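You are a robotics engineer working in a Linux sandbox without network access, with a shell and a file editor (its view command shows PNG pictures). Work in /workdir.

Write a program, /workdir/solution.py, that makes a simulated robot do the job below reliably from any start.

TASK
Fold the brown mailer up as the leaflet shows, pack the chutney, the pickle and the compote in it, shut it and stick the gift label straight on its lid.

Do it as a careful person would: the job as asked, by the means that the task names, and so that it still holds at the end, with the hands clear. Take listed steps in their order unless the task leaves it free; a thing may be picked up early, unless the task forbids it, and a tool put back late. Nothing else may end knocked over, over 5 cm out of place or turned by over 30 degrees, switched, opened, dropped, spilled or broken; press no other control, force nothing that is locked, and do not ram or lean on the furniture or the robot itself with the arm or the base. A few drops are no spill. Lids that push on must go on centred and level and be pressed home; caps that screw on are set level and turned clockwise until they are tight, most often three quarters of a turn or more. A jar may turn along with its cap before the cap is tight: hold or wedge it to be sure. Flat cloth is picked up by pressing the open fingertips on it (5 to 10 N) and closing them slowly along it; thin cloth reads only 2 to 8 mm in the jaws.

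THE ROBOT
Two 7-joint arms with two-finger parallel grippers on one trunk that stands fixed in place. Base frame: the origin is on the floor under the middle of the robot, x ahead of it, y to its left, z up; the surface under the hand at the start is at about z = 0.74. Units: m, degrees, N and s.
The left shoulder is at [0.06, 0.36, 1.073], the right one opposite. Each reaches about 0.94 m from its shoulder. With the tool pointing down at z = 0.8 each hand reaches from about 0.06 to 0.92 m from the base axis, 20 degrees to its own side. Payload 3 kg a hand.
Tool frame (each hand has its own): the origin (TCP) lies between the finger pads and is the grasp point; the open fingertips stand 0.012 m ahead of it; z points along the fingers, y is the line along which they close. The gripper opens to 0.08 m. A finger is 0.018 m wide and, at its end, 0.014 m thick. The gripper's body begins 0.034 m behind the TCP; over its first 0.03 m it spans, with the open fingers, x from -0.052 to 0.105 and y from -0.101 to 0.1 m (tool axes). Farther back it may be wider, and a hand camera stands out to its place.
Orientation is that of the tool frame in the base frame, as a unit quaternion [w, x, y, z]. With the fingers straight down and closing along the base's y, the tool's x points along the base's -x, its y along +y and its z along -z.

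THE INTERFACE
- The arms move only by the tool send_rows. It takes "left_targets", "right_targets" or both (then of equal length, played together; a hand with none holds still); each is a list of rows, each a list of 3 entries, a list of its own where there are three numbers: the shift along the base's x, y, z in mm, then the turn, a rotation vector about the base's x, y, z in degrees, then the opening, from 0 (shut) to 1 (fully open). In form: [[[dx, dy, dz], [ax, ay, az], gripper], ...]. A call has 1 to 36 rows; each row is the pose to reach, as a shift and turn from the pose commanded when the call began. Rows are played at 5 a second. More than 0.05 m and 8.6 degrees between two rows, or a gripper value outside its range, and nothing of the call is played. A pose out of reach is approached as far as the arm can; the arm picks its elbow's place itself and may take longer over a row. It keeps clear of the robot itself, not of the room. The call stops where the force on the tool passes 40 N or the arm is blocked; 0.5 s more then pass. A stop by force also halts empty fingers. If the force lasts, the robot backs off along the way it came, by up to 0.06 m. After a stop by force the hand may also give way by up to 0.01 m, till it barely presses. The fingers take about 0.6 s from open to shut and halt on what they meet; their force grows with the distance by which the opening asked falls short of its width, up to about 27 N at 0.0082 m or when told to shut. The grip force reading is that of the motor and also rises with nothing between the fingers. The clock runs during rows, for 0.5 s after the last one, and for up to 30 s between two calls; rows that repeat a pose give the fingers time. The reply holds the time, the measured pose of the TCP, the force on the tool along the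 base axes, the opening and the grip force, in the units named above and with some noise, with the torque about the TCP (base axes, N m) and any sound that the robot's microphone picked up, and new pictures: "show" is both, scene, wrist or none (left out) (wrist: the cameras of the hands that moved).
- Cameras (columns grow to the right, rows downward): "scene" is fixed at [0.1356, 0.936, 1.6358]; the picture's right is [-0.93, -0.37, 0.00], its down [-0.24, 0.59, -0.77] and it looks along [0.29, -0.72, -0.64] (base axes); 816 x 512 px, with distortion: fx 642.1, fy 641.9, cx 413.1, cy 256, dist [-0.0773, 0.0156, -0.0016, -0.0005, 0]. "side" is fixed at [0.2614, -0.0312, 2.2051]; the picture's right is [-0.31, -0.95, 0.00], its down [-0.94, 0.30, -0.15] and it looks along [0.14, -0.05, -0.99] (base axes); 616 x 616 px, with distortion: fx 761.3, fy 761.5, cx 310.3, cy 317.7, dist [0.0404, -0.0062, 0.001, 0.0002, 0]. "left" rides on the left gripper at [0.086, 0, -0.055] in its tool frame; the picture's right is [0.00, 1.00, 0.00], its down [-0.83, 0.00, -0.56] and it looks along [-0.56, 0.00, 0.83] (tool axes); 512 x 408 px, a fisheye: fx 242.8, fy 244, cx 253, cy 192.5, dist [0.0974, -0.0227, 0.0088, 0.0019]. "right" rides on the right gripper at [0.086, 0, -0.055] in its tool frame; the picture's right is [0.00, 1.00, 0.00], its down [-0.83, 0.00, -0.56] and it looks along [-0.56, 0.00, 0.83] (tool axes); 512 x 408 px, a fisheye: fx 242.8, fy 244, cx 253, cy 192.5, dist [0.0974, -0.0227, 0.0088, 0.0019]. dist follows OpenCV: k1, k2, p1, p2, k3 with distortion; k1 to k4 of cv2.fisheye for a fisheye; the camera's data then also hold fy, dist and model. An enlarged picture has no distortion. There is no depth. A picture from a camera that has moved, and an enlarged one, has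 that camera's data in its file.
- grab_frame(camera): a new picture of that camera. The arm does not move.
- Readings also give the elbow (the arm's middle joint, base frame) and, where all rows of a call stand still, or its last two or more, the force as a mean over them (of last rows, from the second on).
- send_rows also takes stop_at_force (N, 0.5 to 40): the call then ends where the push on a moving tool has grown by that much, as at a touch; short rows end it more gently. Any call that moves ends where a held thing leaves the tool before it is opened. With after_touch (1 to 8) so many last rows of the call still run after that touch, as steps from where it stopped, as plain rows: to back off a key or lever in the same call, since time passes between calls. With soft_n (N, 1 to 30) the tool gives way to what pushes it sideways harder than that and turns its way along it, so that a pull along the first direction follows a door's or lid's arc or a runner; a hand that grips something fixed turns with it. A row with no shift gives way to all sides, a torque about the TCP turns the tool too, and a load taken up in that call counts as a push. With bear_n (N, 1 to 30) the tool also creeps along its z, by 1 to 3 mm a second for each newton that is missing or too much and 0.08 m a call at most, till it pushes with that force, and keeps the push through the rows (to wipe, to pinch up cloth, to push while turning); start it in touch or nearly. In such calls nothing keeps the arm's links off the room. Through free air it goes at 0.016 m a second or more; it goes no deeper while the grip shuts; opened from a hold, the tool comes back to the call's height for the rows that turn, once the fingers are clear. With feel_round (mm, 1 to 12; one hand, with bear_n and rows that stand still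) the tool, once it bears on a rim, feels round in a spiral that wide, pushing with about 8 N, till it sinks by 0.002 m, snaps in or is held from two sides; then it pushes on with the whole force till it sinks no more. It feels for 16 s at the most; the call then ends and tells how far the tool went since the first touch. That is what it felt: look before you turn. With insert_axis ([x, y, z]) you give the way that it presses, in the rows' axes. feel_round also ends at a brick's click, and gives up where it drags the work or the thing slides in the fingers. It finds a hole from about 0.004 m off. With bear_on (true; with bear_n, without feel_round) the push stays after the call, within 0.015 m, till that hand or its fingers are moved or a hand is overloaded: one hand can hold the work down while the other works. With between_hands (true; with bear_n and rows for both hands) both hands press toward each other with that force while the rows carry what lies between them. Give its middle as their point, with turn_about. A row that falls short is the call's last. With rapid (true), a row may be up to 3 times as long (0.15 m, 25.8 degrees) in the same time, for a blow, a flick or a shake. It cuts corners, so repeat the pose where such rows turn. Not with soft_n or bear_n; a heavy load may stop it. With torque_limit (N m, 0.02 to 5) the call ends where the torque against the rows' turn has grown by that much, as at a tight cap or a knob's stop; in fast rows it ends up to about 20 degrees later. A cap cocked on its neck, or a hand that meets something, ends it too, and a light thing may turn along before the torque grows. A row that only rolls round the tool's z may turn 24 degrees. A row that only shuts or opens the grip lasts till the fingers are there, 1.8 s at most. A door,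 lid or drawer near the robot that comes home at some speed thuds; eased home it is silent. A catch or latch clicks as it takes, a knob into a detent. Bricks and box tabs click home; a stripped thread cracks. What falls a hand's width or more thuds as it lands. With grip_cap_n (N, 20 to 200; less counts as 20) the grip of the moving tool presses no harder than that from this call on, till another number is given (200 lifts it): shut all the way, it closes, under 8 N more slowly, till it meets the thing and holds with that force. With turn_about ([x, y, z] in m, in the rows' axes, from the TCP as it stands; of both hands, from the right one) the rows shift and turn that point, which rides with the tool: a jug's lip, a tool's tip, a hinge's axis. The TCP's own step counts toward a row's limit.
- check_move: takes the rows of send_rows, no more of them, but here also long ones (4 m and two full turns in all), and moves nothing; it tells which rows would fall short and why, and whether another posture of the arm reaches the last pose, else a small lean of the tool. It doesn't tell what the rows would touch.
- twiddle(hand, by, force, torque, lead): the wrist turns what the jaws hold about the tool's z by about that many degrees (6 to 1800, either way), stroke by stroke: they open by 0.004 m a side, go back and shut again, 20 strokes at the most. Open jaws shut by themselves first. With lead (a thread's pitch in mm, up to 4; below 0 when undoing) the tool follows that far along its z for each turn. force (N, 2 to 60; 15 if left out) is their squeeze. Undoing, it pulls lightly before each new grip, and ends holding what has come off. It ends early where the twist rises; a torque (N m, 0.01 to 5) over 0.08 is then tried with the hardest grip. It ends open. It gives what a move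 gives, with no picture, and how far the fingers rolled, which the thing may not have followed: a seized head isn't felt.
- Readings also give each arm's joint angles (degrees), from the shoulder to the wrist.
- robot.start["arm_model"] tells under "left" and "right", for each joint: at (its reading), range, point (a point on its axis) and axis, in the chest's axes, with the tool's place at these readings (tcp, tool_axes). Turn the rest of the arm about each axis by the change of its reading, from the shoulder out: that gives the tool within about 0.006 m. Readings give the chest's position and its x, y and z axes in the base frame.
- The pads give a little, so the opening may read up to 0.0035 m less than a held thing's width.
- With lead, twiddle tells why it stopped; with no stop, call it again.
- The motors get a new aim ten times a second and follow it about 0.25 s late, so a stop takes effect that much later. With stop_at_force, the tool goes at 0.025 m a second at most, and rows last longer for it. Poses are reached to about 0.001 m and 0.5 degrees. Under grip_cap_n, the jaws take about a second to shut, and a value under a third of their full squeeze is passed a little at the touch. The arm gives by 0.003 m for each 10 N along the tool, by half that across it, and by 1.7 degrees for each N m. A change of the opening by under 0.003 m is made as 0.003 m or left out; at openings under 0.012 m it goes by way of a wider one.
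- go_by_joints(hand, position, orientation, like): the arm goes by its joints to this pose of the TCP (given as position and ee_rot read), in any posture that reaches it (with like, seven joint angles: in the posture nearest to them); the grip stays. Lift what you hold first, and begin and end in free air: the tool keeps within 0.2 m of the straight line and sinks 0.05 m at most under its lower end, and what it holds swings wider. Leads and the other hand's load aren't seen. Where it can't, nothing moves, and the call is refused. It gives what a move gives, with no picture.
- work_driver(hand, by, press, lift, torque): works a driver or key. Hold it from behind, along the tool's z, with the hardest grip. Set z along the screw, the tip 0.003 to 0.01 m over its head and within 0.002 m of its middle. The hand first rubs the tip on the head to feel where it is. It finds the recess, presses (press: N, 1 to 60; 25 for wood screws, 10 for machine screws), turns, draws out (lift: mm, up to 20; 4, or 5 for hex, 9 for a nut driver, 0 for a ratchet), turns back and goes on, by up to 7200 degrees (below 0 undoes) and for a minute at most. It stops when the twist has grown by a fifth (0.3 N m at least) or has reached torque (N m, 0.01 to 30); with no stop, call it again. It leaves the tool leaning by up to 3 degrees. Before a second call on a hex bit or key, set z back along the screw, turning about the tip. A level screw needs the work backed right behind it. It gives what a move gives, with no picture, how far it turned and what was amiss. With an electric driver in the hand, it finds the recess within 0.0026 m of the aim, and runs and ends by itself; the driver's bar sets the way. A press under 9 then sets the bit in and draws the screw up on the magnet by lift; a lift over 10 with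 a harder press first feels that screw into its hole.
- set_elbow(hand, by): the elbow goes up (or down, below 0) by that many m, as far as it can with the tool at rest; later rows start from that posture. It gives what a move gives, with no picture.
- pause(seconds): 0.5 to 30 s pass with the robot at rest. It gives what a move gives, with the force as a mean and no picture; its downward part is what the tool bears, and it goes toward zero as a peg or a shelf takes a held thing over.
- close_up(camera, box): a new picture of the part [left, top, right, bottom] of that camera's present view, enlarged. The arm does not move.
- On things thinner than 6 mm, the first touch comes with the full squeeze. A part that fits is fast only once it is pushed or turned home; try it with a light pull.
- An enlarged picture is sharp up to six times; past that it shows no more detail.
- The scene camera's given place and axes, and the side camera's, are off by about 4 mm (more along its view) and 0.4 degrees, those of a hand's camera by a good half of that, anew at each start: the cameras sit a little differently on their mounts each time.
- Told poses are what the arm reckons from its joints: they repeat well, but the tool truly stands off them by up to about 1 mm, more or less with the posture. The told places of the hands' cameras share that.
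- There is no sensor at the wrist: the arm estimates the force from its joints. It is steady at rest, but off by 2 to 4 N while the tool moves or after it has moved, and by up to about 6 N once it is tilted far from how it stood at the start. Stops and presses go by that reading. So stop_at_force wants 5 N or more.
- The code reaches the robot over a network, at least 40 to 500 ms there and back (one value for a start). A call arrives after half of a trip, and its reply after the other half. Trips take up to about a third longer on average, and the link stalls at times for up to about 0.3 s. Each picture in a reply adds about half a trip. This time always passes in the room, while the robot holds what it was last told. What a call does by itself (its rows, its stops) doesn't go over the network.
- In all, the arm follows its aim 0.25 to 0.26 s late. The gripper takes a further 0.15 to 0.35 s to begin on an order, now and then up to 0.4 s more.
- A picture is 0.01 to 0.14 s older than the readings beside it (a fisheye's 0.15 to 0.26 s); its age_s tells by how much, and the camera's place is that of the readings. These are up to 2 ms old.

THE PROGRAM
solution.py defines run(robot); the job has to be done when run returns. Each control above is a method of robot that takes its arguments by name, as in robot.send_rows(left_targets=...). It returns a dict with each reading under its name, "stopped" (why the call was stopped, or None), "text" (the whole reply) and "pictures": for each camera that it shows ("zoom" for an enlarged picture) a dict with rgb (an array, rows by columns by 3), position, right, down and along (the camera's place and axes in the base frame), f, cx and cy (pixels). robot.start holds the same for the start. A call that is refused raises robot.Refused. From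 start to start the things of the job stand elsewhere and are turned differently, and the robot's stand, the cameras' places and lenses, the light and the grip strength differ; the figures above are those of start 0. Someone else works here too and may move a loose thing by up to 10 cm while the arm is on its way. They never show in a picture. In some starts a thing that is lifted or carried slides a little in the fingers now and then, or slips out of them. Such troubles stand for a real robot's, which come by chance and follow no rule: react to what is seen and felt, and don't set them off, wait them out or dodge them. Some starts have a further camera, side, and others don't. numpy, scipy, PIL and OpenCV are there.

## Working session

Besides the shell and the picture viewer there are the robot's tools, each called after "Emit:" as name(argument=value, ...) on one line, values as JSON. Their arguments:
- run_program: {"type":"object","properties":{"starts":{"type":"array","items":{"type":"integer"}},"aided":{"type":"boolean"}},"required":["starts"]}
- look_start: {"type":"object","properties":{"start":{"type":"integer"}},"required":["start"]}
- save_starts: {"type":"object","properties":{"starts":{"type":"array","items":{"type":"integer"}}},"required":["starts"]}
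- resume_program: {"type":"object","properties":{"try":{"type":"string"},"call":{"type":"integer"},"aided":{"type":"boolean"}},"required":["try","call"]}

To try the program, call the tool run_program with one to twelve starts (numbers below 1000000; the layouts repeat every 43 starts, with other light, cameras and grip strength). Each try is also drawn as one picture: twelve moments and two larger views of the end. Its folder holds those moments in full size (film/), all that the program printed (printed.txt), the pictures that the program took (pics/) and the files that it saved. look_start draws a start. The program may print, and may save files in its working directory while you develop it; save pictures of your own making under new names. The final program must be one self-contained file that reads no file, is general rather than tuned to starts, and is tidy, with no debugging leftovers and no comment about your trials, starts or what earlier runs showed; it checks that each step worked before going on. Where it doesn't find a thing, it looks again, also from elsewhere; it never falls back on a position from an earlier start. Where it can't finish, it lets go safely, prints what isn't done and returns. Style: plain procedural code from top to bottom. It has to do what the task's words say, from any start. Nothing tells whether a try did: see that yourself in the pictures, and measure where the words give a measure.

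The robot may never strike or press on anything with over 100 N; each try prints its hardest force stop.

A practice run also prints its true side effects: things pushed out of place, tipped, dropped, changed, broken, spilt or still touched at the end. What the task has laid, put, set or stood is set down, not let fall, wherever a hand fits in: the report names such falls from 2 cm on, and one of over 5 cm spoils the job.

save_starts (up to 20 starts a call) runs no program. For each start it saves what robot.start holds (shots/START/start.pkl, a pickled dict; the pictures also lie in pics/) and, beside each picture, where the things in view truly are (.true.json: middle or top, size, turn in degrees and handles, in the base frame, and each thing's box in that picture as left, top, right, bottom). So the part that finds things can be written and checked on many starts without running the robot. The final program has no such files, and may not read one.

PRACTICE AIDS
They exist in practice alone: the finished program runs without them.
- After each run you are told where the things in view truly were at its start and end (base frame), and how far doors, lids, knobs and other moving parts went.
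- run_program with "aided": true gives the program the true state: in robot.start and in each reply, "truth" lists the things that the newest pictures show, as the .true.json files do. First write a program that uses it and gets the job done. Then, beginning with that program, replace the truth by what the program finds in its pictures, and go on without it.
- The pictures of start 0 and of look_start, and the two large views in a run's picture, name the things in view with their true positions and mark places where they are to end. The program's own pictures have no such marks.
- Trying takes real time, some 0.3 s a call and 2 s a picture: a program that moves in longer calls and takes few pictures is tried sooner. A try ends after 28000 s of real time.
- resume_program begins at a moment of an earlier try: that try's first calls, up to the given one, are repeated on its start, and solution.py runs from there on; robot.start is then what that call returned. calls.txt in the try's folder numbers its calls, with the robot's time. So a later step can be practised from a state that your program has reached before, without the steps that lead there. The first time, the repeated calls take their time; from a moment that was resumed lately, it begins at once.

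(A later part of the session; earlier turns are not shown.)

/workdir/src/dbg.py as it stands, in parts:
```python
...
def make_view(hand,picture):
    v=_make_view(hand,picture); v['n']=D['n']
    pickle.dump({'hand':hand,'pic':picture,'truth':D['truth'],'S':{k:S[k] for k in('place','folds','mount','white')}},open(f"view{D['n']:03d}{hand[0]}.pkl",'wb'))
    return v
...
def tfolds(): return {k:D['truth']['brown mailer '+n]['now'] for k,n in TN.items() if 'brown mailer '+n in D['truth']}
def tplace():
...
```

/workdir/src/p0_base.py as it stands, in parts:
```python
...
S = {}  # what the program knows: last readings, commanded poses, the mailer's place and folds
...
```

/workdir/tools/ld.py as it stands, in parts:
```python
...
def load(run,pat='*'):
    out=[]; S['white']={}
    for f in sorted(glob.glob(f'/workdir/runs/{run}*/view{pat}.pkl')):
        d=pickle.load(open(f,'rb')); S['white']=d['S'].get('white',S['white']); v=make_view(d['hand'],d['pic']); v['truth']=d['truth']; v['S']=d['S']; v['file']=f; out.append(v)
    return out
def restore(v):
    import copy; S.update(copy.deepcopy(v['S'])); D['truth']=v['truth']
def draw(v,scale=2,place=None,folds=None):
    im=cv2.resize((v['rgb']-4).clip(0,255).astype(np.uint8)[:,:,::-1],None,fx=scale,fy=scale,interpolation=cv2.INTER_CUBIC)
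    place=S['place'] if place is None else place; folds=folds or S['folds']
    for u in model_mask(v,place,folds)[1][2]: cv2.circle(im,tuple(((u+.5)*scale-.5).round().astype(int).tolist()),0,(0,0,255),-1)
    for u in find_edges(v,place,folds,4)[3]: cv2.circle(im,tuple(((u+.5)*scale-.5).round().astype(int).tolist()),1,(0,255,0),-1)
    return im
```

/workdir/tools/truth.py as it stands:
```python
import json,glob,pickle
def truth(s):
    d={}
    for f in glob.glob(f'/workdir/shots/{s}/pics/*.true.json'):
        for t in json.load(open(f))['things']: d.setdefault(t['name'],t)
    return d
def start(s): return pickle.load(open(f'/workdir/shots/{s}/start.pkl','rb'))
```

```bash
cd /workdir; cat src/p7_pack.py src/p8_label.py src/p9_run.py src/dbg.py src/x_latch.py src/x_label.py
```

```text
# ---------------------------------------------------------------- packing

PACKING = {'chutney': (4, 0), 'pickle': (-24, 30), 'compote': (-24, -33)}  # where the fingers fit beside each jar


def shift_tray():
    """Take the tray by its right wall and slide it to where the lid and the label are in easy reach."""
    places = np.array([(x, y, 0) for x in range(440, 541, 5) for y in np.arange(-200, 1, 10) + S['place'][1]])
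    tray = np.array([to_world(rectangle(-67, 67, -110, 110), place) for place in places])
    goal = places[np.argmin(shortfall('inland', tray, 15) + shortfall('clearance', tray, 80)
                            + np.linalg.norm(places[:, :2] - (465, 30), axis=1) / 10)]
    for _ in range(3):
        if (abs(S['place'] - goal) < (15, 30, 5)).all():
            return
        hover('left', pose_at((-20, 300, 150), DOWN, 80))
        hover('right', finger_pose('right', -15, 105, 45, 45, finger=0))
        move('right', finger_pose('right', -15, 105, 45, 45, finger=0))
        set_jaws('right', 0)
        S['place'] = goal
        move('right', finger_pose('right', -15, 105, 45, 0, finger=0), speed=60)
        set_jaws('right', 45)
        inspect('right', -20, 270)


def jars_in_box():
    """The places, in the box frame, of the jars that stand in the tray."""
    hover('left', pose_at((-15, 0, 150), DOWN, 80))
    seen = find_jars(look('left')[0], S['place'], 140, 1, JAR_HEIGHT + 3)
    places = [to_box((x, y, TABLE))[:2] for x, y, _ in seen]
    return [place for place in places if (abs(place) < (50, 85)).all()]


def round_the_wing(place, opening):
    """Poses at carrying height from above a jar's place to the tray, clear of the lid's upright wing."""
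    x, y, _ = to_box(vec(*place[:2], TABLE))
    return [pose_at((*point, 120), DOWN, opening) for point in ((x, max(y, 290)), (min(x, -30), max(y, 290)), (-30, 230))]


def push_jar(start, end, opening):
    """Lower the fingertips into the tray at `start` and push on to `end`."""
    move('left', pose_at((*start, 62), DOWN, opening))
    move('left', pose_at((*start, 30), DOWN, opening), pose_at((*end, 30), DOWN, opening), speed=60)
    back = 0.75 * vec(*end) + 0.25 * vec(*start)
    move('left', pose_at((*back, 32), DOWN, opening), pose_at((*back, 90), DOWN, opening))


def pack_jar(name):
    before = len(jars_in_box())
    for _ in range(4):
        move('left', *round_the_wing(S['jars'][name], 80)[::-1], speed=220)
        pick_jar(name)
        rise('left', 75)
        move('left', *round_the_wing(S['jars'][name], 0), speed=200)
        observe(['right'])
        if holds_jar():
            move('left', pose_at((*PACKING[name], 120)))
            set_jar_down(to_world((*PACKING[name], 0)), 3, S['place'][2], 60)
        if len(jars_in_box()) > before:
            return
    raise RuntimeError(f'the {name} is not in the box')


def pack():
    shift_tray()
    hover('right', finger_pose('right', -20, 345, 170, 80, finger=0))
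    pack_jar('chutney')
    push_jar((-42, 0), (0, 0), 24)
    pack_jar('pickle')
    push_jar((-24, -18), (-24, 15), 0)
    pack_jar('compote')


# ---------------------------------------------------------------- shutting the lid

LID_HINGE, LID_LENGTH = vec(66.5, 70.5), 130  # x and z of the hinge


def side_pose(hand, x, y, z, opening, thickness=0):
    """The hand lies level and comes from its own side; the front finger's tip is at this point."""
    side = SIDE[hand]
    return pose_at((x, side * y, z), rx(-side * 90) @ rz(90 * side) @ DOWN, opening,
                   (0, side * (opening / 2 + thickness), 12))


def top_pose(x, z, opening, lean=0, thickness=0, y=0, finger=1):
    """The left hand closes along the box's x; its front (1) or back (-1) finger's tip is at this point."""
    return pose_at((x, y, z), ry(lean) @ rz(-90) @ DOWN, opening, (0, -finger * (opening / 2 + thickness), 12))


def outer_face(angle, length):
    """A point on the outer face of a flap of the upright lid, which is bent toward the robot by `angle`."""
    return length * along(angle + 90) + 1.5 * along(angle)


def clamp_wing(hand):
    """Sweep the wing round and squeeze it flat on the lid."""
    def behind(angle, length, opening, thickness=0):
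        return side_pose(hand, *(vec(66.5, 97) + outer_face(angle, length)), 155, opening, thickness)

    go_by_joints(hand, side_pose(hand, 95, 280, 230, S[hand][2], 14), 10)
    move(hand, side_pose(hand, 95, 200, 155, 60, 14), side_pose(hand, 95, 142, 155, 60, 14))
    move(hand, *(behind(angle, 47, 60, 14) for angle in range(0, 91, 15)),
         *(behind(*step) for step in ((100, 35, 60), (115, 37, 55), (130, 38, 48), (145, 38, 38), (160, 38, 26),
                                      (170, 38, 14))), side_pose(hand, 66.5, 59, 155, 0), speed=80, dwell=3)
    return gap(hand) > 4.5


def release_wing(hand):
    move(hand, side_pose(hand, 51.5, 59, 155, 30), side_pose(hand, 36.5, 59, 155, 60), dwell=1)
    move(hand, side_pose(hand, 36.5, 200, 155, 60), side_pose(hand, 36.5, 280, 230, 60))


def hold_tuck_flap():
    hover('left', top_pose(31.5, 305, 70, y=290))
    move('left', top_pose(31.5, 305, 70), top_pose(31.5, 235, 70), speed=200)
    move('left', top_pose(66.5, 235, 0), dwell=3)
    move('left', top_pose(66.5, 231, 0), speed=20)
    return gap('left') > 1.2


def tuck_claw(lid):
    """The front finger holds the tuck flap bent under, the back finger lies on the lid."""
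    tip = outer_face(118, 38) + (0, LID_LENGTH)
    return top_pose(*(LID_HINGE + rz(lid)[:2, :2] @ tip), (1.5 - tip[0]) / cos(50), 50 - lid)


def bend_tuck_flap():
    def behind(angle, length, thickness=0):
        return top_pose(*(LID_HINGE + (0, LID_LENGTH) + outer_face(angle, length)), 70,
                        np.interp(angle, (30, 100), (25, 50)), thickness)

    go_by_joints('left', top_pose(100, 320, S['left'][2], 25, 14, 250), 30)
    return (move('left', top_pose(100, 320, 70, 25, 14), top_pose(88, 245, 70, 25, 14))
            and move('left', *(behind(angle, 45, 14) for angle in (0, 15, 30, 45)),
                     *(behind(angle, 38) for angle in (55, 70, 85, 100, 118)), tuck_claw(0), speed=80, dwell=2))


def lower_lid():
    """Swing the lid down till the tuck flap is inside the front wall, then press it home."""
    move('left', *map(tuck_claw, np.linspace(0, 55, 8)))
    move('left', *map(tuck_claw, (60, 65, 70)), speed=60)
    reach = np.linalg.norm(tip_of('left', (0, S['left'][2] / 2, 12))[::2] - LID_HINGE)
    move('left', *(top_pose(*(LID_HINGE + outer_face(lid, reach + further)), opening, lean, finger=-1)
                   for lid, further, lean, opening in ((72, 3, -18, 70), (76, 8, -12, 80), (82, 12, -6, 80),
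                                                       (87, 16, 0, 80), (90, 16, 0, 80), (94, 16, 0, 80))),
         speed=30, dwell=2)
    rise('left', 70)


def shut():
    hover('left', pose_at((-20, 290, 200), DOWN, 80))
    observe(HANDS)
    if not (hold_tuck_flap() and clamp_wing('right')):
        raise RuntimeError('the right wing could not be creased')
    move('right', side_pose('right', 66.5, 59, 151, 0), speed=20)
    move('left', top_pose(41.5, 235, 50), dwell=2)
    move('left', top_pose(41.5, 315, 50), top_pose(41.5, 315, 50, y=290), speed=200)
    if not clamp_wing('left'):
        raise RuntimeError('the left wing could not be creased')
    release_wing('left')
    if not bend_tuck_flap():
        raise RuntimeError('the tuck flap could not be bent')
    release_wing('right')
    lower_lid()
    S['folds'].update({'lid': 90, 'tuck': 90, 'left wing': 90, 'right wing': 90})
    inspect('left', -20, 200, lid=90)


# ---------------------------------------------------------------- the gift label

LID_TOP, LABEL_SHIFT = 70.5, -20  # the leaflet shows the label right of the lid's middle
PITCH, BITE = 50, 14  # of the fingers under the level, and how much of the label they take


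def pinch_pose(place, point, opening, swing):
    """The right fingertips at a point of this frame, the pads sloping forward and swung in their plane."""
    rotation = rz(place[2]) @ ry(PITCH - 90) @ rz(-90) @ DOWN @ ry(swing)
    return to_world(point, place) - rotation @ vec(0, 0, 12), rotation, opening


def spot_label():
    """Look down on the feeder till the label is seen under the hand."""
    for shift in ((0, 0), (0, 0), (0, 80), (70, 0), (0, 0), (-50, 0), (0, 0)):
        aim = S['label'][:2] + shift + (20, 0)
        go_by_joints('right', (vec(*aim, TABLE + 230), DOWN, 80))
        label = find_label(look('right')[0], aim, 260, 1)
        if label is not None:
            S['label'] = label
            if np.linalg.norm(label[:2] - aim) < 45:
                return
    raise RuntimeError('the label is not on its feeder')


def peel_label():
    """Pinch the end that overhangs the feeder and peel the label off; gives the hand's swing."""
    def at(x, z, opening, swing):
        return pinch_pose(S['label'], (BITE - LABEL_LENGTH / 2 + x, 0, LABEL_HEIGHT + z), opening, swing)

    def effort(swing):
        return sum(solve_arm('right', at(x, z, 0, swing), 10)[1] for x, z in ((-25, 5), (10, 110))) + abs(swing) / 15

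    swing = min((0, 20, -20, 35, -35), key=effort)
    go_by_joints('right', at(-30, 100, 80, swing), 10)
    if move('right', at(-30, 60, 34, swing), at(-28, 2, 34, swing), at(0, 2, 34, swing), speed=100):
        move('right', at(0, 5, 0, swing), dwell=5)
        move('right', *(at(x, z, 0, swing) for x, z in ((1, 15), (5, 35), (13, 60), (20, 100), (20, 140))), speed=60)
    return swing


def lay_label(swing):
    """Touch the label's hanging end on the lid and roll the rest down while drawing back."""
    def at(x, height, opening=0):
        return pinch_pose(S['place'], (x, LABEL_SHIFT, LID_TOP + height), opening, swing)

    far_end = LABEL_LENGTH / 2
    go_by_joints('right', at(far_end - 54, 150), 10)
    observe(['left'])
    move('right', at(far_end - 54, 100), dwell=4)
    rolling = [at(far_end - np.sqrt(97 ** 2 - height ** 2), height) for height in (81, 70, 55, 40, 28, 17)]
    move('right', *rolling, speed=40)
    set_jaws('right', 14, 4)
    move('right', shifted(S['right'], (-35, 0, 0)), speed=30)
    move('right', shifted(S['right'], (-10, -20, 90)))


def label_on_lid():
    """The label's place in the box frame, or None."""
    hover('left', pose_at((30, 0, 190), DOWN, 80))
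    label = find_label(look('left')[0], S['place'], 160, 1, LID_TOP)
    return None if label is None else vec(*to_box((*label[:2], TABLE))[:2], label[2] - S['place'][2])


def press_label(label):
    """Dab the label down with both fingertips, from its far end to its near end."""
    dabs = [pose_at((label[0] + x, label[1], LID_TOP + z), DOWN, 30) for x in np.linspace(48, -48, 8) for z in (6, -3, 6)]
    move('left', dabs[0])
    move('left', *dabs, speed=25)
    rise('left', 120)


def stick_label():
    hover('left', pose_at((0, 260, 170), DOWN, 80))
    for _ in range(3):
        spot_label()
        lay_label(peel_label())
        go_by_joints('right', pose_at((0, -330, 230), DOWN, 80))
        label = label_on_lid()
        if label is not None:
            press_label(label)
            return
        hover('left', pose_at((0, 260, 170), DOWN, 80))
    raise RuntimeError('the label is not on the lid')


STEPS = [survey, make_room, crease_blank, stand_walls, fold_left, fold_right, pack, shut, stick_label]


def run(robot):
    start_up(robot)
    for step in STEPS:
        step()

# ================================================================ DEV ONLY
import pickle, json, glob, time as _time
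np.set_printoptions(precision=1, suppress=True, linewidth=220)
D={'n':0,'truth':{}}
_command=command
def command(name,**k):
    D['n']+=1
    try: r=_command(name,**k)
    except Exception as e: print('  REFUSED',D['n'],name,str(e)[:200]); raise
    if 'truth' in r:
        t=r['truth']; t=t['things'] if isinstance(t,dict) else t; D['truth']={x['name']:x for x in t}
    if name in('send_rows','go_by_joints','pause'):
        for l in r['text'].split('\n'):
            if l.startswith('heard'): print('  SOUND',D['n'],l)
            if 'out of reach' in l: print('  SHORT',D['n'],l[:160])
        if r['stopped']: print('  STOP',D['n'],r['stopped'][:100])
    return r
_make_view=make_view
def make_view(hand,picture):
    v=_make_view(hand,picture); v['n']=D['n']
    pickle.dump({'hand':hand,'pic':picture,'truth':D['truth'],'S':{k:S[k] for k in('place','folds','mount','white')}},open(f"view{D['n']:03d}{hand[0]}.pkl",'wb'))
    return v
TN={'back':'back wall','front':'front wall','lid':'lid','tuck':'tuck flap'}
for _h in HANDS: TN.update({_h+' back ear':_h+' back ear',_h+' front ear':_h+' front ear',_h+' outer':_h+' outer wall',_h+' ridge':_h+' wall top',_h+' inner':_h+' inner wall',_h+' wing':_h+' lid wing'})
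def tfolds(): return {k:D['truth']['brown mailer '+n]['now'] for k,n in TN.items() if 'brown mailer '+n in D['truth']}
def tplace():
    t=D['truth']; A=[];B=[]
    piv={'':(0,0),' back wall':(66.5,0),' front wall':(-66.5,0),' left outer wall':(0,108.4),' right outer wall':(0,-108.4)}
    flat={' lid':(135.4,0),' tuck flap':(265.2,0),' left wall top':(0,177.4),' right wall top':(0,-177.4),' left inner wall':(0,184.2),' right inner wall':(0,-184.2),' left back ear':(101.7,105),' right back ear':(101.7,-105),' left front ear':(-101.7,105),' right front ear':(-101.7,-105),' left lid wing':(198.7,97),' right lid wing':(198.7,-97)}
    for n,p in {**piv,**flat}.items():
        x=t.get('brown mailer'+n)
        if x is None: continue
        q=x.get('pivot',x['centre'])
        if n in flat and q[2]>0.7425: continue
        A.append(p); B.append(np.array(q[:2])*1000)
    m=t.get('brown mailer')
    if len(A)<2 and not m: return None
    A=np.array(A,float); B=np.array(B); a=A-A.mean(0); b=B-B.mean(0); sn=(a[:,0]*b[:,1]-a[:,1]*b[:,0]).sum(); cs=(a*b).sum()
    if m: sn+=3000*sin(m['yaw']+90); cs+=3000*cos(m['yaw']+90)
    yaw=np.degrees(np.arctan2(sn,cs))
    return np.r_[B.mean(0)-rz(yaw)[:2,:2]@A.mean(0),yaw]
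def ab(n): return ''.join(w[0] for w in n.split()) if ' ' in n else n[0].upper()
def elbows(): return [round(swivel(h,arm_chain(h,S['last'][h+'_joint angles'])[2])) for h in HANDS]
def others(tag):
    names=JARS if 'jar' in tag else ('gift label',) if 'label' in tag else ()
    tp=tplace(); tp=S['place'] if tp is None else tp
    return [f"{n[:4]}{to_box(np.array(t['centre'])*1000,tp).round()}"+(f"t{t['tilt']}" if t.get('tilt') else '')+(f" yaw{(t['yaw']-tp[2])%180-90:.0f} z{np.array(t['foot_top_z'])*1000-740}" if n[0]=='g' else '') for n,t in D['truth'].items() if n in names]
def note(tag,*more):
    tp=tplace(); tf=tfolds()
    fs=' '.join(f"{ab(k)}={v:.0f}"+(f"/{tf[k]:.0f}" if k in tf and abs(tf[k]-v)>1.5 else '') for k,v in S['folds'].items() if (abs(v)>1.5 and abs(v-90.5)>2.5) or abs(tf.get(k,v)-v)>2.5)
    print(f"[{D['n']} {S['last']['time_s']:.0f}s] {tag}",*more,'|',S['place'] if tp is None else S['place']-tp,fs,'| F',force('left').round(),force('right').round(),'sw',elbows(),*others(tag))
import builtins, copy, traceback, functools
LOG=open("log.txt","w") if "OFFLINE" not in globals() else None
def print(*a,**k): builtins.print(*a,**k,file=LOG,flush=True)
def traced(name,extra=lambda r:''):
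    f=globals()[name]
    def g(*a,**k):
        r=f(*a,**k); note(name,*[x for x in a if isinstance(x,(str,list,tuple))][:3],extra(r)); return r
    g.__name__=name; globals()[name]=g
_fit=fit_mailer
def fit_mailer(*a,**k):
    r=_fit(*a,**k)
    if r[4]<0.8: print('   fit',r[3],round(r[4],2),r[0])
    return r
for _n in ('pick_jar','set_jar_down','slide_blank','hold_flat','lift_flap','bend_flap','raise_wall','hold_both_walls','raise_side_wall','roll_in','latch','hold_left_ridge','choose_workplace','shift_tray','jars_in_box','push_jar','clamp_wing','release_wing','hold_tuck_flap','bend_tuck_flap','lower_lid','spot_label','peel_label','lay_label','label_on_lid','press_label'): traced(_n,lambda r:'' if r is None else r)
traced('observe',lambda r:'%d %.2f'%S['fit'])
for _n in globals().get('TRACE',()): traced(_n)
_mb=move_both
def move_both(paths,**k):
    r=_mb(paths,**k)
    if D.get('verbose') or not r:
        tf=tfolds(); print('    mv',D['n'],*[f"{h[0]}{tip_of(h)} g{gap(h):.1f} F{force(h).round()}" for h in paths],' '.join(f'{ab(k)}={v:.0f}' for k,v in tf.items() if abs(v)>1.5 and abs(v-90.5)>2.5))
    return r
def run(robot):
    first=0
    if robot.start['time_s']>0:
        best=(1e9,)
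        for f in sorted(glob.glob('/workdir/runs/*/stage*.pkl')):
            d=pickle.load(open(f,'rb')); l=d['S']['last']
            e=abs(l['time_s']-robot.start['time_s'])*.3+sum(1000*np.linalg.norm(np.subtract(l[h+'_position'],robot.start[h+'_position'])) for h in HANDS)
            if e<=best[0]: best=(e,f,d)
        builtins.print('resume',best[:2]); S.update(best[2]['S'],robot=robot,last=robot.start); first=best[2]['i']; D['n']=best[2]['n']
    else: start_up(robot)
    try:
        for i,step in list(enumerate(STEPS))[first:]:
            pickle.dump({'i':i,'n':D['n'],'S':{k:({a:b for a,b in v.items() if a!='pictures'} if k=='last' else v) for k,v in S.items() if k!='robot'}},open(f'stage{i}.pkl','wb'))
            print('== STAGE',i,step.__name__,'after call',D['n']); step()
        builtins.print('DONE')
    except Exception as e:
        print(traceback.format_exc()); builtins.print('FAILED in',step.__name__,repr(e)[:200])
    for c in ('scene','side'):
        try: cv2.imwrite(f'end_{c}.png',command('grab_frame',camera=c)['pictures'][c]['rgb'][:,:,::-1])
        except Exception: pass
    note('end')
def restore_at(robot,run_name,call):
    """dev: state for resume_program at any call of a run"""
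    ds=[pickle.load(open(f,'rb')) for f in glob.glob(f'/workdir/runs/{run_name}/stage*.pkl')]
    d=max((d for d in ds if d['n']<=call),key=lambda d:d['n']); S.update(d['S'],robot=robot,last=robot.start); D['n']=call
    vs=[f for f in sorted(glob.glob(f'/workdir/runs/{run_name}/view*.pkl')) if d['n']<int(f[-8:-5])<=call]
    if vs: S.update(pickle.load(open(vs[-1],'rb'))['S'])
    if d['n']<call:
        for h in HANDS: S[h]=(*measured(h),gap(h))
    command('pause',seconds=0.5)
def tab(hand):
    tf=tfolds(); o,r,i=(tf.get(hand+' '+n,np.nan) for n in('outer','ridge','inner'))
    return (vec(108.5,1.5)+69*along(o)+6.8*along(o+r)+69.3*along(o+r+i)).round(1),o,r,i
def wall_state(tag,hand):
    tp=tplace(); tf=tfolds(); p,R=measured(hand); g=gap(hand); s=SIDE[hand]
    tp=S['place'] if tp is None else tp
    a=to_box(p+R@vec(0,-s*g/2,12),tp); t=tab(hand)
    print(f"  {D['n']} {tag} A y{a[1]*s:.1f} z{a[2]:.1f} g{g:.1f} G{S['last'][hand+'_grasp_force']:.0f} F{force(hand).round()} tab{t[0]} o{t[1]:.1f} r{t[2]:.1f} i{t[3]:.1f} box{(tp-S['place']).round(1)} B{tf.get('back')} F{tf.get('front')} ears {tf.get(hand+' back ear')} {tf.get(hand+' front ear')} H{force(OTHER[hand]).round()}")
_mb2=move_both
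def move_both(paths,**k):
    r=_mb2(paths,**k)
    if D.get('wall'): wall_state('',D['wall'])
    return r
def run(robot):
    restore_at(robot,'072_start20',255); hand=D['wall']='left'
    def astride(y, z, opening):
        return finger_pose(hand, 0, y, z, opening, finger=0)
    move(hand, astride(100, 34, 22), astride(102, 34, 18), astride(104, 34, 14), speed=15, dwell=3)
    move(hand, astride(105, 34, 60), dwell=2)
    move(hand, astride(121, 33, 60), astride(121, 24, 56), speed=25)
    move(hand, *(astride(121, 23, opening) for opening in (50, 45, 40, 36, 32)))
    move(hand, astride(121, 22, 28), dwell=2)
    move(hand, astride(120, 17, 28), speed=20,dwell=1)
    for y in np.arange(119,111,-1.):
        move(hand, astride(y, 17, 28), dwell=1)
        if 'click' in S['heard']: break
def run(robot):
    start_up(robot); command('pause',seconds=0.5)
    move('left',(vec(450,350,1050),DOWN,80)); move('right',(vec(470,-380,1080),DOWN,80)); command('grab_frame',camera='right')
    l=D['truth']['gift label']; place=vec(l['centre'][0]*1000,l['centre'][1]*1000,(l['yaw']+180)%180-90); print(place)
    def at(x,z,p,sw):
        R=rz(place[2]) @ ry(p - 90) @ rz(-90) @ DOWN @ ry(sw)
        return to_world((x-43,0,75+z), place) - R @ vec(0, 0, 12), R, 34
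    for p in (50,62):
        for sw in (0,-20,20,35):
            path=[at(-15,90,p+15,sw),at(-28,2,p,sw),at(0,2,p,sw),at(5,35,p,sw),at(30,100,p+8,sw),at(50,140,p+8,sw)]
            cs=[solve_arm('right',path[i],10) for i in (0,1)]
            x,y,z,w=Rotation.from_matrix(path[0][1]).as_quat()
            try: _command('go_by_joints',hand='right',position=(path[0][0]/1000).tolist(),orientation=[w,x,y,z],like=cs[1][0].tolist())
            except robot.Refused as e: print(p,sw,'refused',[round(c[1],1) for c in cs],cs[1][0].round()); continue
            S['right']=path[0]
            r=robot.check_move(right_targets=[[(q[0]-path[0][0]).tolist(),turn_between(path[0][1],q[1]).tolist(),.5] for q in path[1:]])
            print(p,sw,[round(c[1],1) for c in cs],cs[1][0].round(),np.round(S['last']['right_joint angles']),r['text'].replace('\n',' ')[:150])
    print(r.keys(),r)
```

```bash
cd /workdir; cat tools/ld.py tools/lg.sh; ls runs | tail -12; ls runs/072_start41 | head -80; sed -n 1,200p runs/072_start41/log.txt | cut -c1-220 | sed -n 20,75p
```

```text
import sys,time,glob,pickle; sys.path.insert(0,'/workdir/tools')
from truth import truth,start
for f in sorted(glob.glob('/workdir/src/p[0-9]*.py')): exec(open(f).read())
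OFFLINE=1; _mv=make_view; CW=choose_workplace
exec(open('/workdir/src/dbg.py').read()); make_view=_mv
def load(run,pat='*'):
    out=[]; S['white']={}
    for f in sorted(glob.glob(f'/workdir/runs/{run}*/view{pat}.pkl')):
        d=pickle.load(open(f,'rb')); S['white']=d['S'].get('white',S['white']); v=make_view(d['hand'],d['pic']); v['truth']=d['truth']; v['S']=d['S']; v['file']=f; out.append(v)
    return out
def restore(v):
    import copy; S.update(copy.deepcopy(v['S'])); D['truth']=v['truth']
def draw(v,scale=2,place=None,folds=None):
    im=cv2.resize((v['rgb']-4).clip(0,255).astype(np.uint8)[:,:,::-1],None,fx=scale,fy=scale,interpolation=cv2.INTER_CUBIC)
    place=S['place'] if place is None else place; folds=folds or S['folds']
    for u in model_mask(v,place,folds)[1][2]: cv2.circle(im,tuple(((u+.5)*scale-.5).round().astype(int).tolist()),0,(0,0,255),-1)
    for u in find_edges(v,place,folds,4)[3]: cv2.circle(im,tuple(((u+.5)*scale-.5).round().astype(int).tolist()),1,(0,255,0),-1)
    return im
#!/bin/bash
# lg.sh run [n]: tail of logs
for d in /workdir/runs/$1*; do echo "=== $(basename $d)"; grep -v '^  File\|^     \|^    [a-z_]*(.*)$\|^Traceback\|^$' $d/log.txt | sed 's/out of reach, approached as far as the arm can://; s/  */ /g; s/\. / /g; s/\.\]/]/g; s/\[ /[/g; s/ (1 is at the shoulder)//' | cut -c1-${3:-200} | tail -${2:-10}; done
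071_start20
071_start41
072_start12
072_start16
072_start20
072_start31
072_start41
073_start20
074_start20
075_start2
075_start20
075_start31
calls.txt
end_scene.png
end_side.png
film
film.png
log.txt
pics
printed.txt
solution.py
stage0.pkl
stage1.pkl
stage2.pkl
view000l.pkl
view000r.pkl
view003l.pkl
view004r.pkl
view007l.pkl
view008r.pkl
view011l.pkl
view012r.pkl
view015l.pkl
view016r.pkl
view019l.pkl
view020r.pkl
view023l.pkl
view024r.pkl
view027l.pkl
view028r.pkl
view032l.pkl
view042l.pkl
view052l.pkl
view063l.pkl
view064r.pkl
view073l.pkl
view074r.pkl
view078l.pkl
view079r.pkl
view088l.pkl
view089r.pkl
view093l.pkl
view094r.pkl
view101l.pkl
view108l.pkl
view114l.pkl
view123l.pkl
view130l.pkl
view136l.pkl
view145l.pkl
view154l.pkl
view163l.pkl
view170l.pkl
view178l.pkl
view185l.pkl
view191r.pkl
view198r.pkl
view205r.pkl
view212r.pkl
view222r.pkl
view229r.pkl
view239r.pkl
view249r.pkl
view258r.pkl
[105 150s] lift_flap left  | [-1.2  0.1 -0.3] lbe=0/28 | F [-1. -0. -0.] [-6. -2. 29.] sw [6, 6]
[108 153s] observe ['left'] left back ear 253 1.03 | [ 0.4  0.2 -0.5] lbe=28 | F [-0. -0. -0.] [-6. -1. 29.] sw [3, 6]
  STOP 111 stopped in row 19 (left hand): the force on the tool passed its limit at 40 N (the readings are from
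    mv 111 l[93.5 41.4 14.4] g29.4 F[ 0.  0. -0.] lbe=172
[111 161s] bend_flap left  | [ 0.2  0.3 -0.5] lbe=28/172 | F [ 0.  0. -0.] [ 1. -1.  4.] sw [6, 6]
[114 164s] observe ['left'] left back ear 247 1.01 | [ 0.3 -0.2 -0.3]  | F [-1.  1. -0.] [0. 1. 3.] sw [0, 6]
[120 178s] lift_flap left  | [ 0.7  0.5 -0.6] lfe=0/28 | F [-1.  1. -1.] [-5. -1. 25.] sw [2, 6]
[123 181s] observe ['left'] left front ear 307 1.00 | [-0.5 -0.6 -0.4] lfe=28 | F [-1.  1. -1.] [-5. -1. 26.] sw [-1, 6]
[127 192s] bend_flap left  | [-0.4 -0.6 -0.4] lfe=28/92 | F [-0. -0. -1.] [-5. -1. 26.] sw [1, 6]
[130 195s] observe ['left'] left front ear 323 1.01 | [-0.6 -0.4 -0.4] lfe=73/92 | F [-2.  0. -0.] [-5. -1. 25.] sw [-1, 6]
  STOP 132 stopped in row 4 (left hand): the force on the tool passed its limit at 40 N (the readings are from 
    mv 132 l[-91.7 139.4  50.1] g80.1 F[-0.  0.  2.] 
  STOP 133 stopped in row 3 (left hand): the force on the tool passed its limit at 48 N (the readings are from 
    mv 133 l[-90.4 124.6  44.9] g80.1 F[ 1.  0. -2.] lfe=95
[133 200s] bend_flap left  | [  4.4 -26.2   4.5] lfe=73/95 | F [ 1.  0. -2.] [-4.  5. 26.] sw [3, 6]
[136 203s] observe ['left'] left front ear 294 0.98 | [-0.6 -0.3 -0.5] lfe=36/92 | F [-1.  2. -1.] [-0.  0.  3.] sw [-1, 6]
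  STOP 141 stopped in row 4 (left hand): the force on the tool passed its limit at 40 N (the readings are from 
    mv 141 l[-92.9 139.2  49.8] g80.1 F[ 1. -1.  2.] 
  STOP 142 stopped in row 3 (left hand): the force on the tool passed its limit at 49 N (the readings are from 
    mv 142 l[-90.1 124.9  44.4] g80.1 F[ 2.  0. -2.] lfe=97
[142 211s] bend_flap left  | [  1.7 -28.9   4.2] lfe=36/97 | F [ 2.  0. -2.] [-3. -1.  9.] sw [2, 5]
[145 214s] observe ['left'] left front ear 313 0.99 | [ 0.  -0.3 -0.5] lfe=45/92 | F [-0.  0. -2.] [ 1. -0.  2.] sw [-1, 5]
  STOP 150 stopped in row 4 (left hand): the force on the tool passed its limit at 40 N (the readings are from 
    mv 150 l[-93.9 139.4  50.6] g79.8 F[-1.  0.  1.] 
  STOP 151 stopped in row 3 (left hand): the force on the tool passed its limit at 45 N (the readings are from 
    mv 151 l[-92.  129.8  46.6] g79.8 F[-1.  0. -0.] lfe=93
[151 222s] bend_flap left  | [ 0.3 -0.2 -0.3] lfe=45/93 | F [-1.  0. -0.] [1. 1. 2.] sw [1, 5]
[154 226s] observe ['left'] left front ear 326 1.02 | [-0.8 -0.2 -0.4]  | F [-2. -0. -1.] [1. 1. 2.] sw [-1, 5]
[160 237s] lift_flap left  | [-0.7  4.  -0.7]  | F [-1.  0. -0.] [-6. -3. 26.] sw [3, 5]
[163 240s] observe ['left'] left inner 306 1.01 | [-0.3 -0.1 -0.4]  | F [-2.  1. -1.] [-6. -2. 25.] sw [1, 5]
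[167 248s] lift_flap left  | [ 0.   4.7 -0.7]  | F [ 0. -0.  0.] [-5. -2. 25.] sw [4, 5]
[170 251s] observe ['left'] left inner 304 1.01 | [-0.1  0.3 -0.3]  | F [-1.  1. -1.] [-6. -2. 25.] sw [1, 5]
[175 260s] lift_flap left  | [ 0.   6.3 -0.6] li=-0/3 | F [-1.  1. -0.] [-7. -3. 28.] sw [5, 5]
[178 263s] observe ['left'] left inner 305 1.00 | [-0.2  0.1 -0.3] li=7/3 | F [-2.  1.  0.] [-7. -2. 28.] sw [1, 5]
[182 272s] lift_flap left  | [ 0.3  0.5 -0.4] lr=0/12 li=7/9 | F [-1. -1. -1.] [-6. -2. 27.] sw [7, 5]
[185 274s] observe ['left'] left inner 304 1.00 | [ 0.1  0.5 -0.4] lr=0/12 li=23/9 | F [-1.  0. -0.] [-7. -2. 28.] sw [1, 5]
[189 286s] hold_flat left  | [ 0.2  0.7 -0.4] lr=0/12 li=23/9 | F [-6. -3. 24.] [-0.  1.  1.] sw [15, 0]
[191 287s] observe ['right'] 253 0.99 | [-0.2 -2.1 -0.3] lr=0/12 li=23/9 | F [-6. -3. 24.] [-0.  1.  1.] sw [15, 0]
[195 296s] lift_flap right  | [-1.1 -2.5 -0.4] lr=0/12 li=23/8 rbe=0/28 | F [-6. -1. 24.] [-1.  1.  0.] sw [15, 3]
[198 298s] observe ['right'] right back ear 245 0.97 | [ 0.3 -1.6 -0.2] lr=0/12 li=23/8 rbe=28 | F [-5. -2. 24.] [1. 1. 0.] sw [15, 0]
[202 310s] bend_flap right  | [ 0.3 -1.6 -0.2] lr=0/12 li=23/8 rbe=28/92 | F [-5. -2. 23.] [1. 1. 2.] sw [15, 7]
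[205 312s] observe ['right'] right back ear 252 1.00 | [ 0.5 -1.3 -0.2] lr=0/12 li=23/8 | F [-4. -2. 24.] [-1.  2.  1.] sw [15, 0]
[209 322s] lift_flap right  | [ 0.5 -2.6  0.1] lr=0/12 li=23/8 rfe=0/29 | F [-3.  2. 21.] [0. 1. 2.] sw [15, 4]
[212 325s] observe ['right'] right front ear 270 0.99 | [-0.5 -2.2 -0.3] lr=0/12 li=23/8 rfe=18/29 | F [-3.  1. 22.] [-1. -0.  1.] sw [15, 1]
[217 337s] bend_flap right  | [-0.6 -2.2 -0.3] lr=0/12 li=23/8 rfe=18/92 | F [-4.  2. 26.] [1. 3. 1.] sw [15, 25]
  SHORT 218 right hand out of reach, approached as far as the arm can: row 4 (row 4: joint 5, 6 at its end (1 is at the shoulder); short by 0.02 m and 6.0 degrees)
    mv 218 r[ -70.5 -129.8  135.5] g80.1 F[1. 1. 1.] lr=12 li=8
  SHORT 219 right hand out of reach, approached as far as the arm can: row 1 (row 1: joint 5, 6 at its end (1 is at the shoulder); short by 0.019 m and 6.0 degrees)
    mv 219 r[ -69.2 -132.5  136.8] g80.1 F[0. 1. 2.] lr=12 li=8
[222 347s] observe ['right'] right front ear 270 1.01 | [-1.3 -3.1 -0.2] lr=0/12 li=22/8 rfe=36/92 | F [-4.  1. 26.] [ 0.  2. -0.] sw [15, 18]
  STOP 224 stopped in row 4 (right hand): the force on the tool passed its limit at 56 N (the readings are from
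    mv 224 r[ -95.  -130.5   43.9] g80.1 F[-0.  2.  2.] lr=12 li=8
[226 358s] bend_flap right  | [-1.9 -4.6 -0.2] lr=0/12 li=22/8 rfe=36/96 | F [-1. -0.  4.] [0. 1. 1.] sw [15, 13]
[229 362s] observe ['right'] right front ear 269 1.00 | [-0.8 -2.8 -0.1] lr=0/12 li=22/8 rfe=18/96 | F [-0. -0.  2.] [1. 1. 2.] sw [15, 12]
  STOP 234 stopped in row 4 (right hand): the force on the tool passed its limit at 40 N (the readings are from
    mv 234 r[ -92.  -132.9   42.1] g80.1 F[-1.  4.  7.] F=-2 lr=12 li=8 rfe=104
```

```bash
cd /workdir; cat > /tmp/a.py <<'E'
exec(open('/workdir/tools/ld.py').read())
ims=[]
for n in ('123l','130l','212r','222r'):
    v=load('072_start41',n)[0]; restore(v); f=dict(S['folds']); f.update(tfolds()); ims.append(draw(v,2,tplace(),f)[:600])
cv2.imwrite('view/a.png',np.vstack([np.hstack(ims[:2]),np.hstack(ims[2:])]))
E
python3 /tmp/a.py
```

```text
(no output)
```

View /workdir/view/a.png

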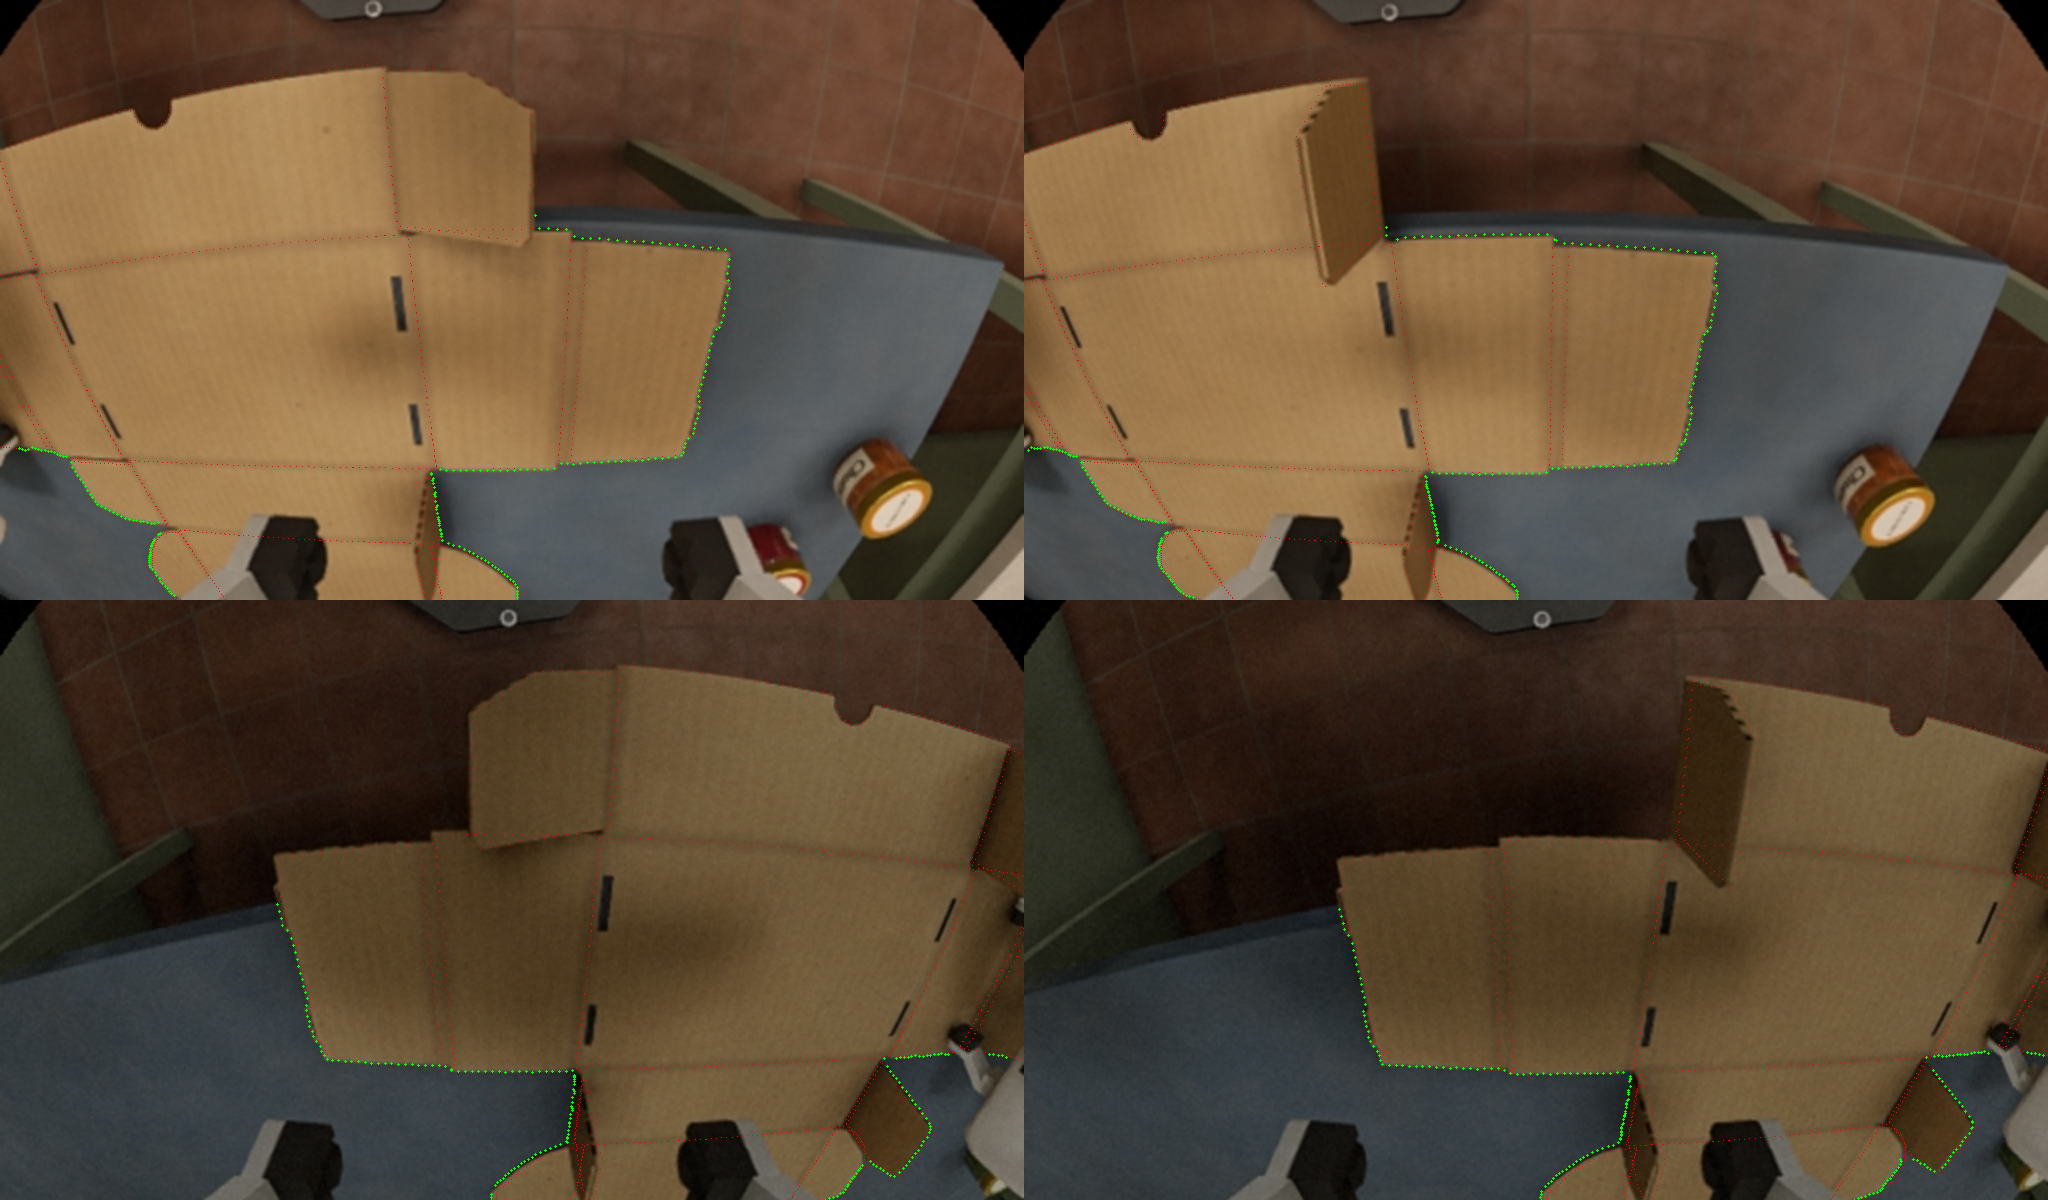

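```bash
cd /workdir; cat > /tmp/a.py <<'E'
exec(open('/workdir/tools/ld.py').read())
ims=[]
for s in range(46):
    st=start(s); S['white']={}
    v=make_view('left',st['pictures']['left'])
    a=(v['rgb']-4).clip(0,255).astype(np.uint8)[:200:2,::2,::-1].copy()
    k=v['kind'][:200:2,::2]; b=np.zeros_like(a); b[k>0]=(0,200,255); b[k<0]=(255,100,0)
    cv2.putText(a,str(s),(3,14),0,.5,(255,255,255),1)
    ims.append(np.vstack([a,b]))
ims+= [ims[0]*0]*2
cv2.imwrite('view/a.png',np.vstack([np.hstack(ims[i:i+8]) for i in range(0,48,8)]))
E
python3 /tmp/a.py
```

```text
(no output)
```

View /workdir/view/a.png

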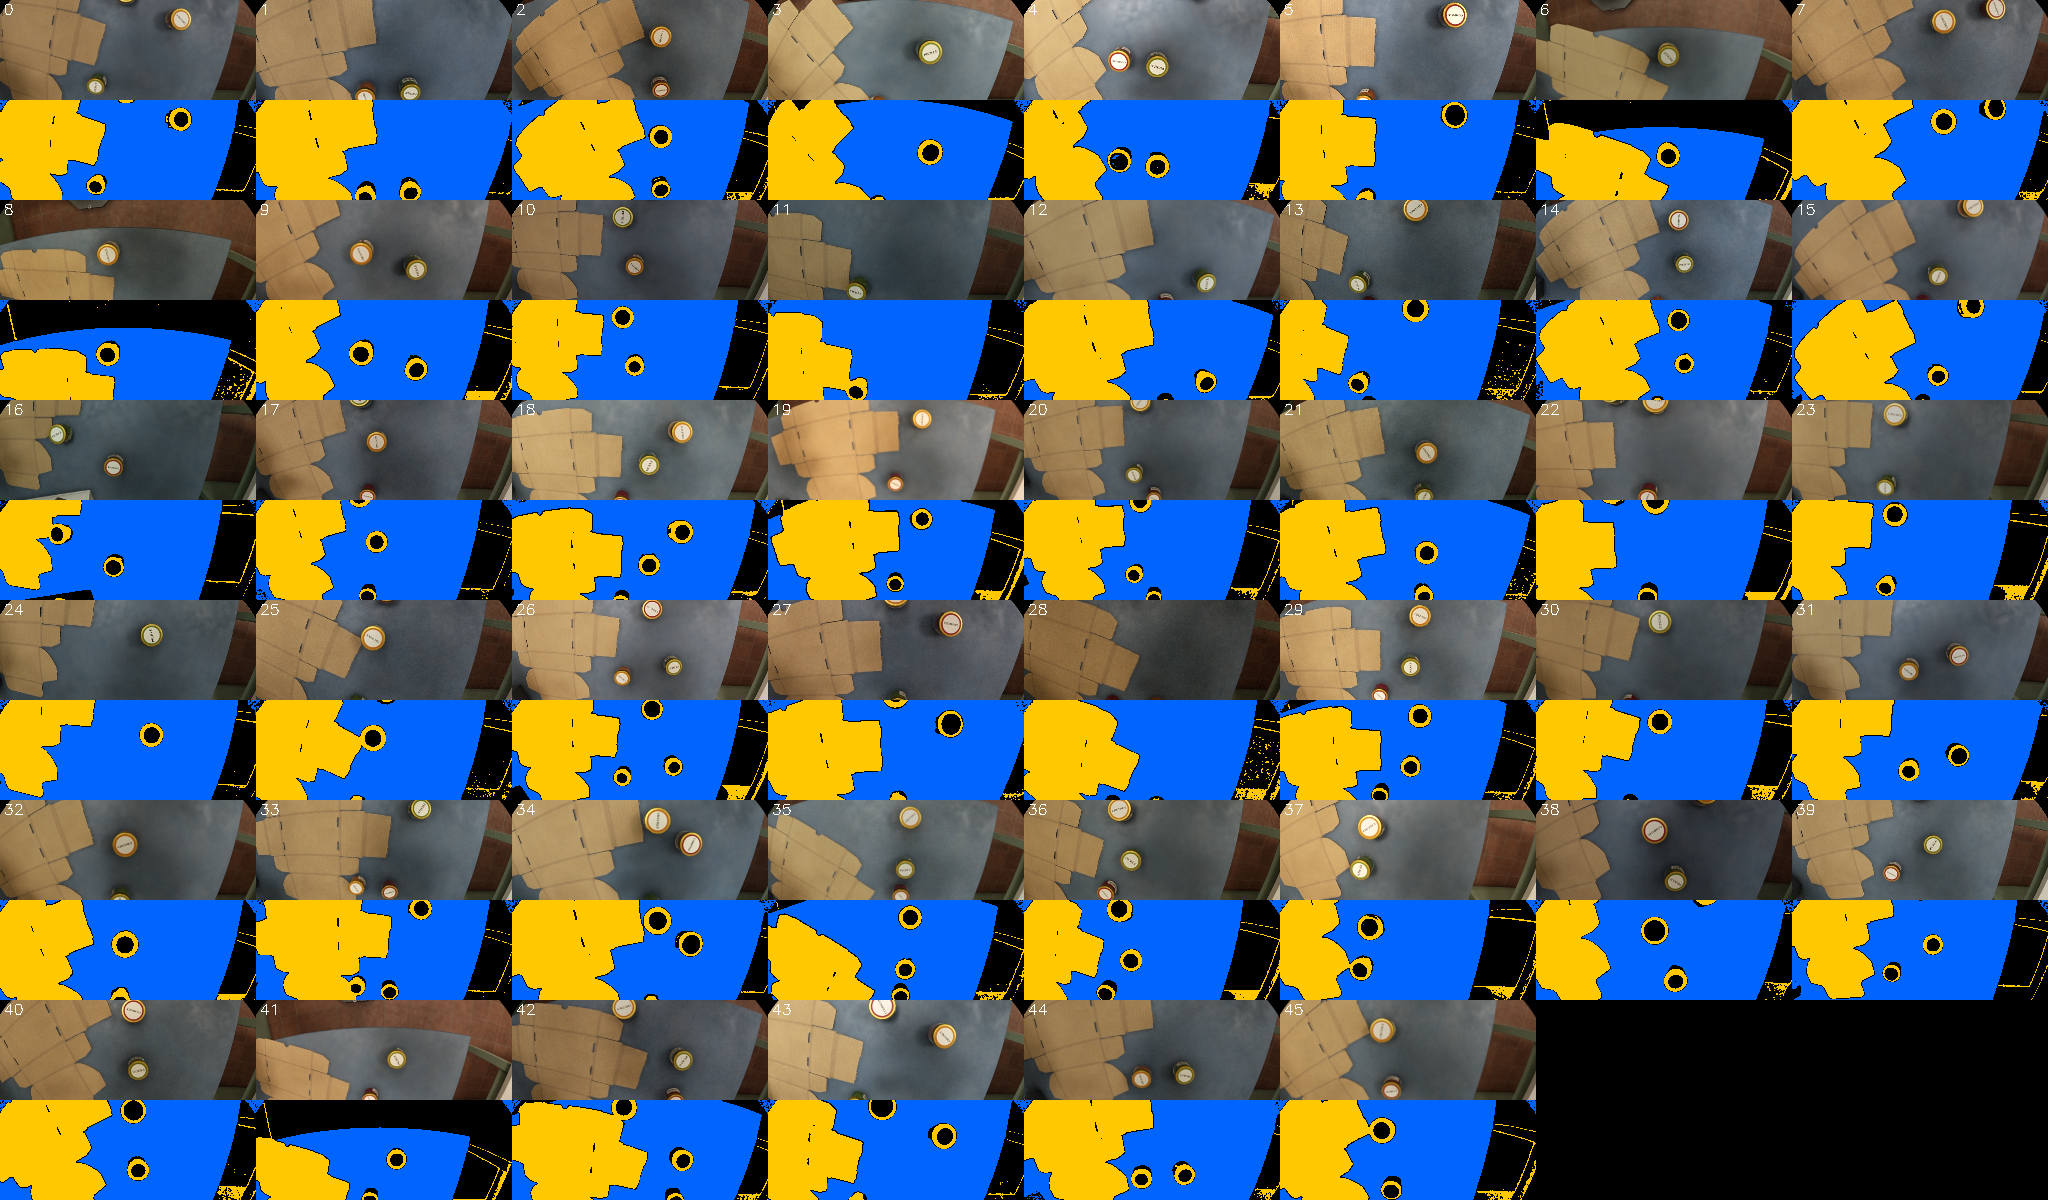

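```bash
cd /workdir; cat > /tmp/a.py <<'E'
exec(open('/workdir/tools/ld.py').read())
import matplotlib; matplotlib.use('Agg'); import matplotlib.pyplot as plt
fig,ax=plt.subplots(2,4,figsize=(20,10))
for a,(r,n) in zip(ax.flat,[('072_start41','130l'),('072_start41','222r'),('072_start41','123l'),('072_start12','1*l'),('072_start16','1*r'),('072_start20','2*l'),('072_start31','2*r'),('072_start12','3*l')]):
    v=load(r,n)[-1]
    R,G,B=np.log(cv2.GaussianBlur(v['rgb'],(0,0),.8)/v['white']).transpose(2,0,1)
    a.hist2d((R-B)[:300].ravel(),(2*G-R-B)[:300].ravel(),bins=120,range=[[-.8,1.4],[-.7,.7]],norm=matplotlib.colors.LogNorm()); a.grid()
plt.tight_layout(); plt.savefig('view/a.png',dpi=80)
E
python3 /tmp/a.py 2>&1 | tail -3
```

```text
    import matplotlib; matplotlib.use('Agg'); import matplotlib.pyplot as plt
    ^^^^^^^^^^^^^^^^^
ModuleNotFoundError: No module named 'matplotlib'
```

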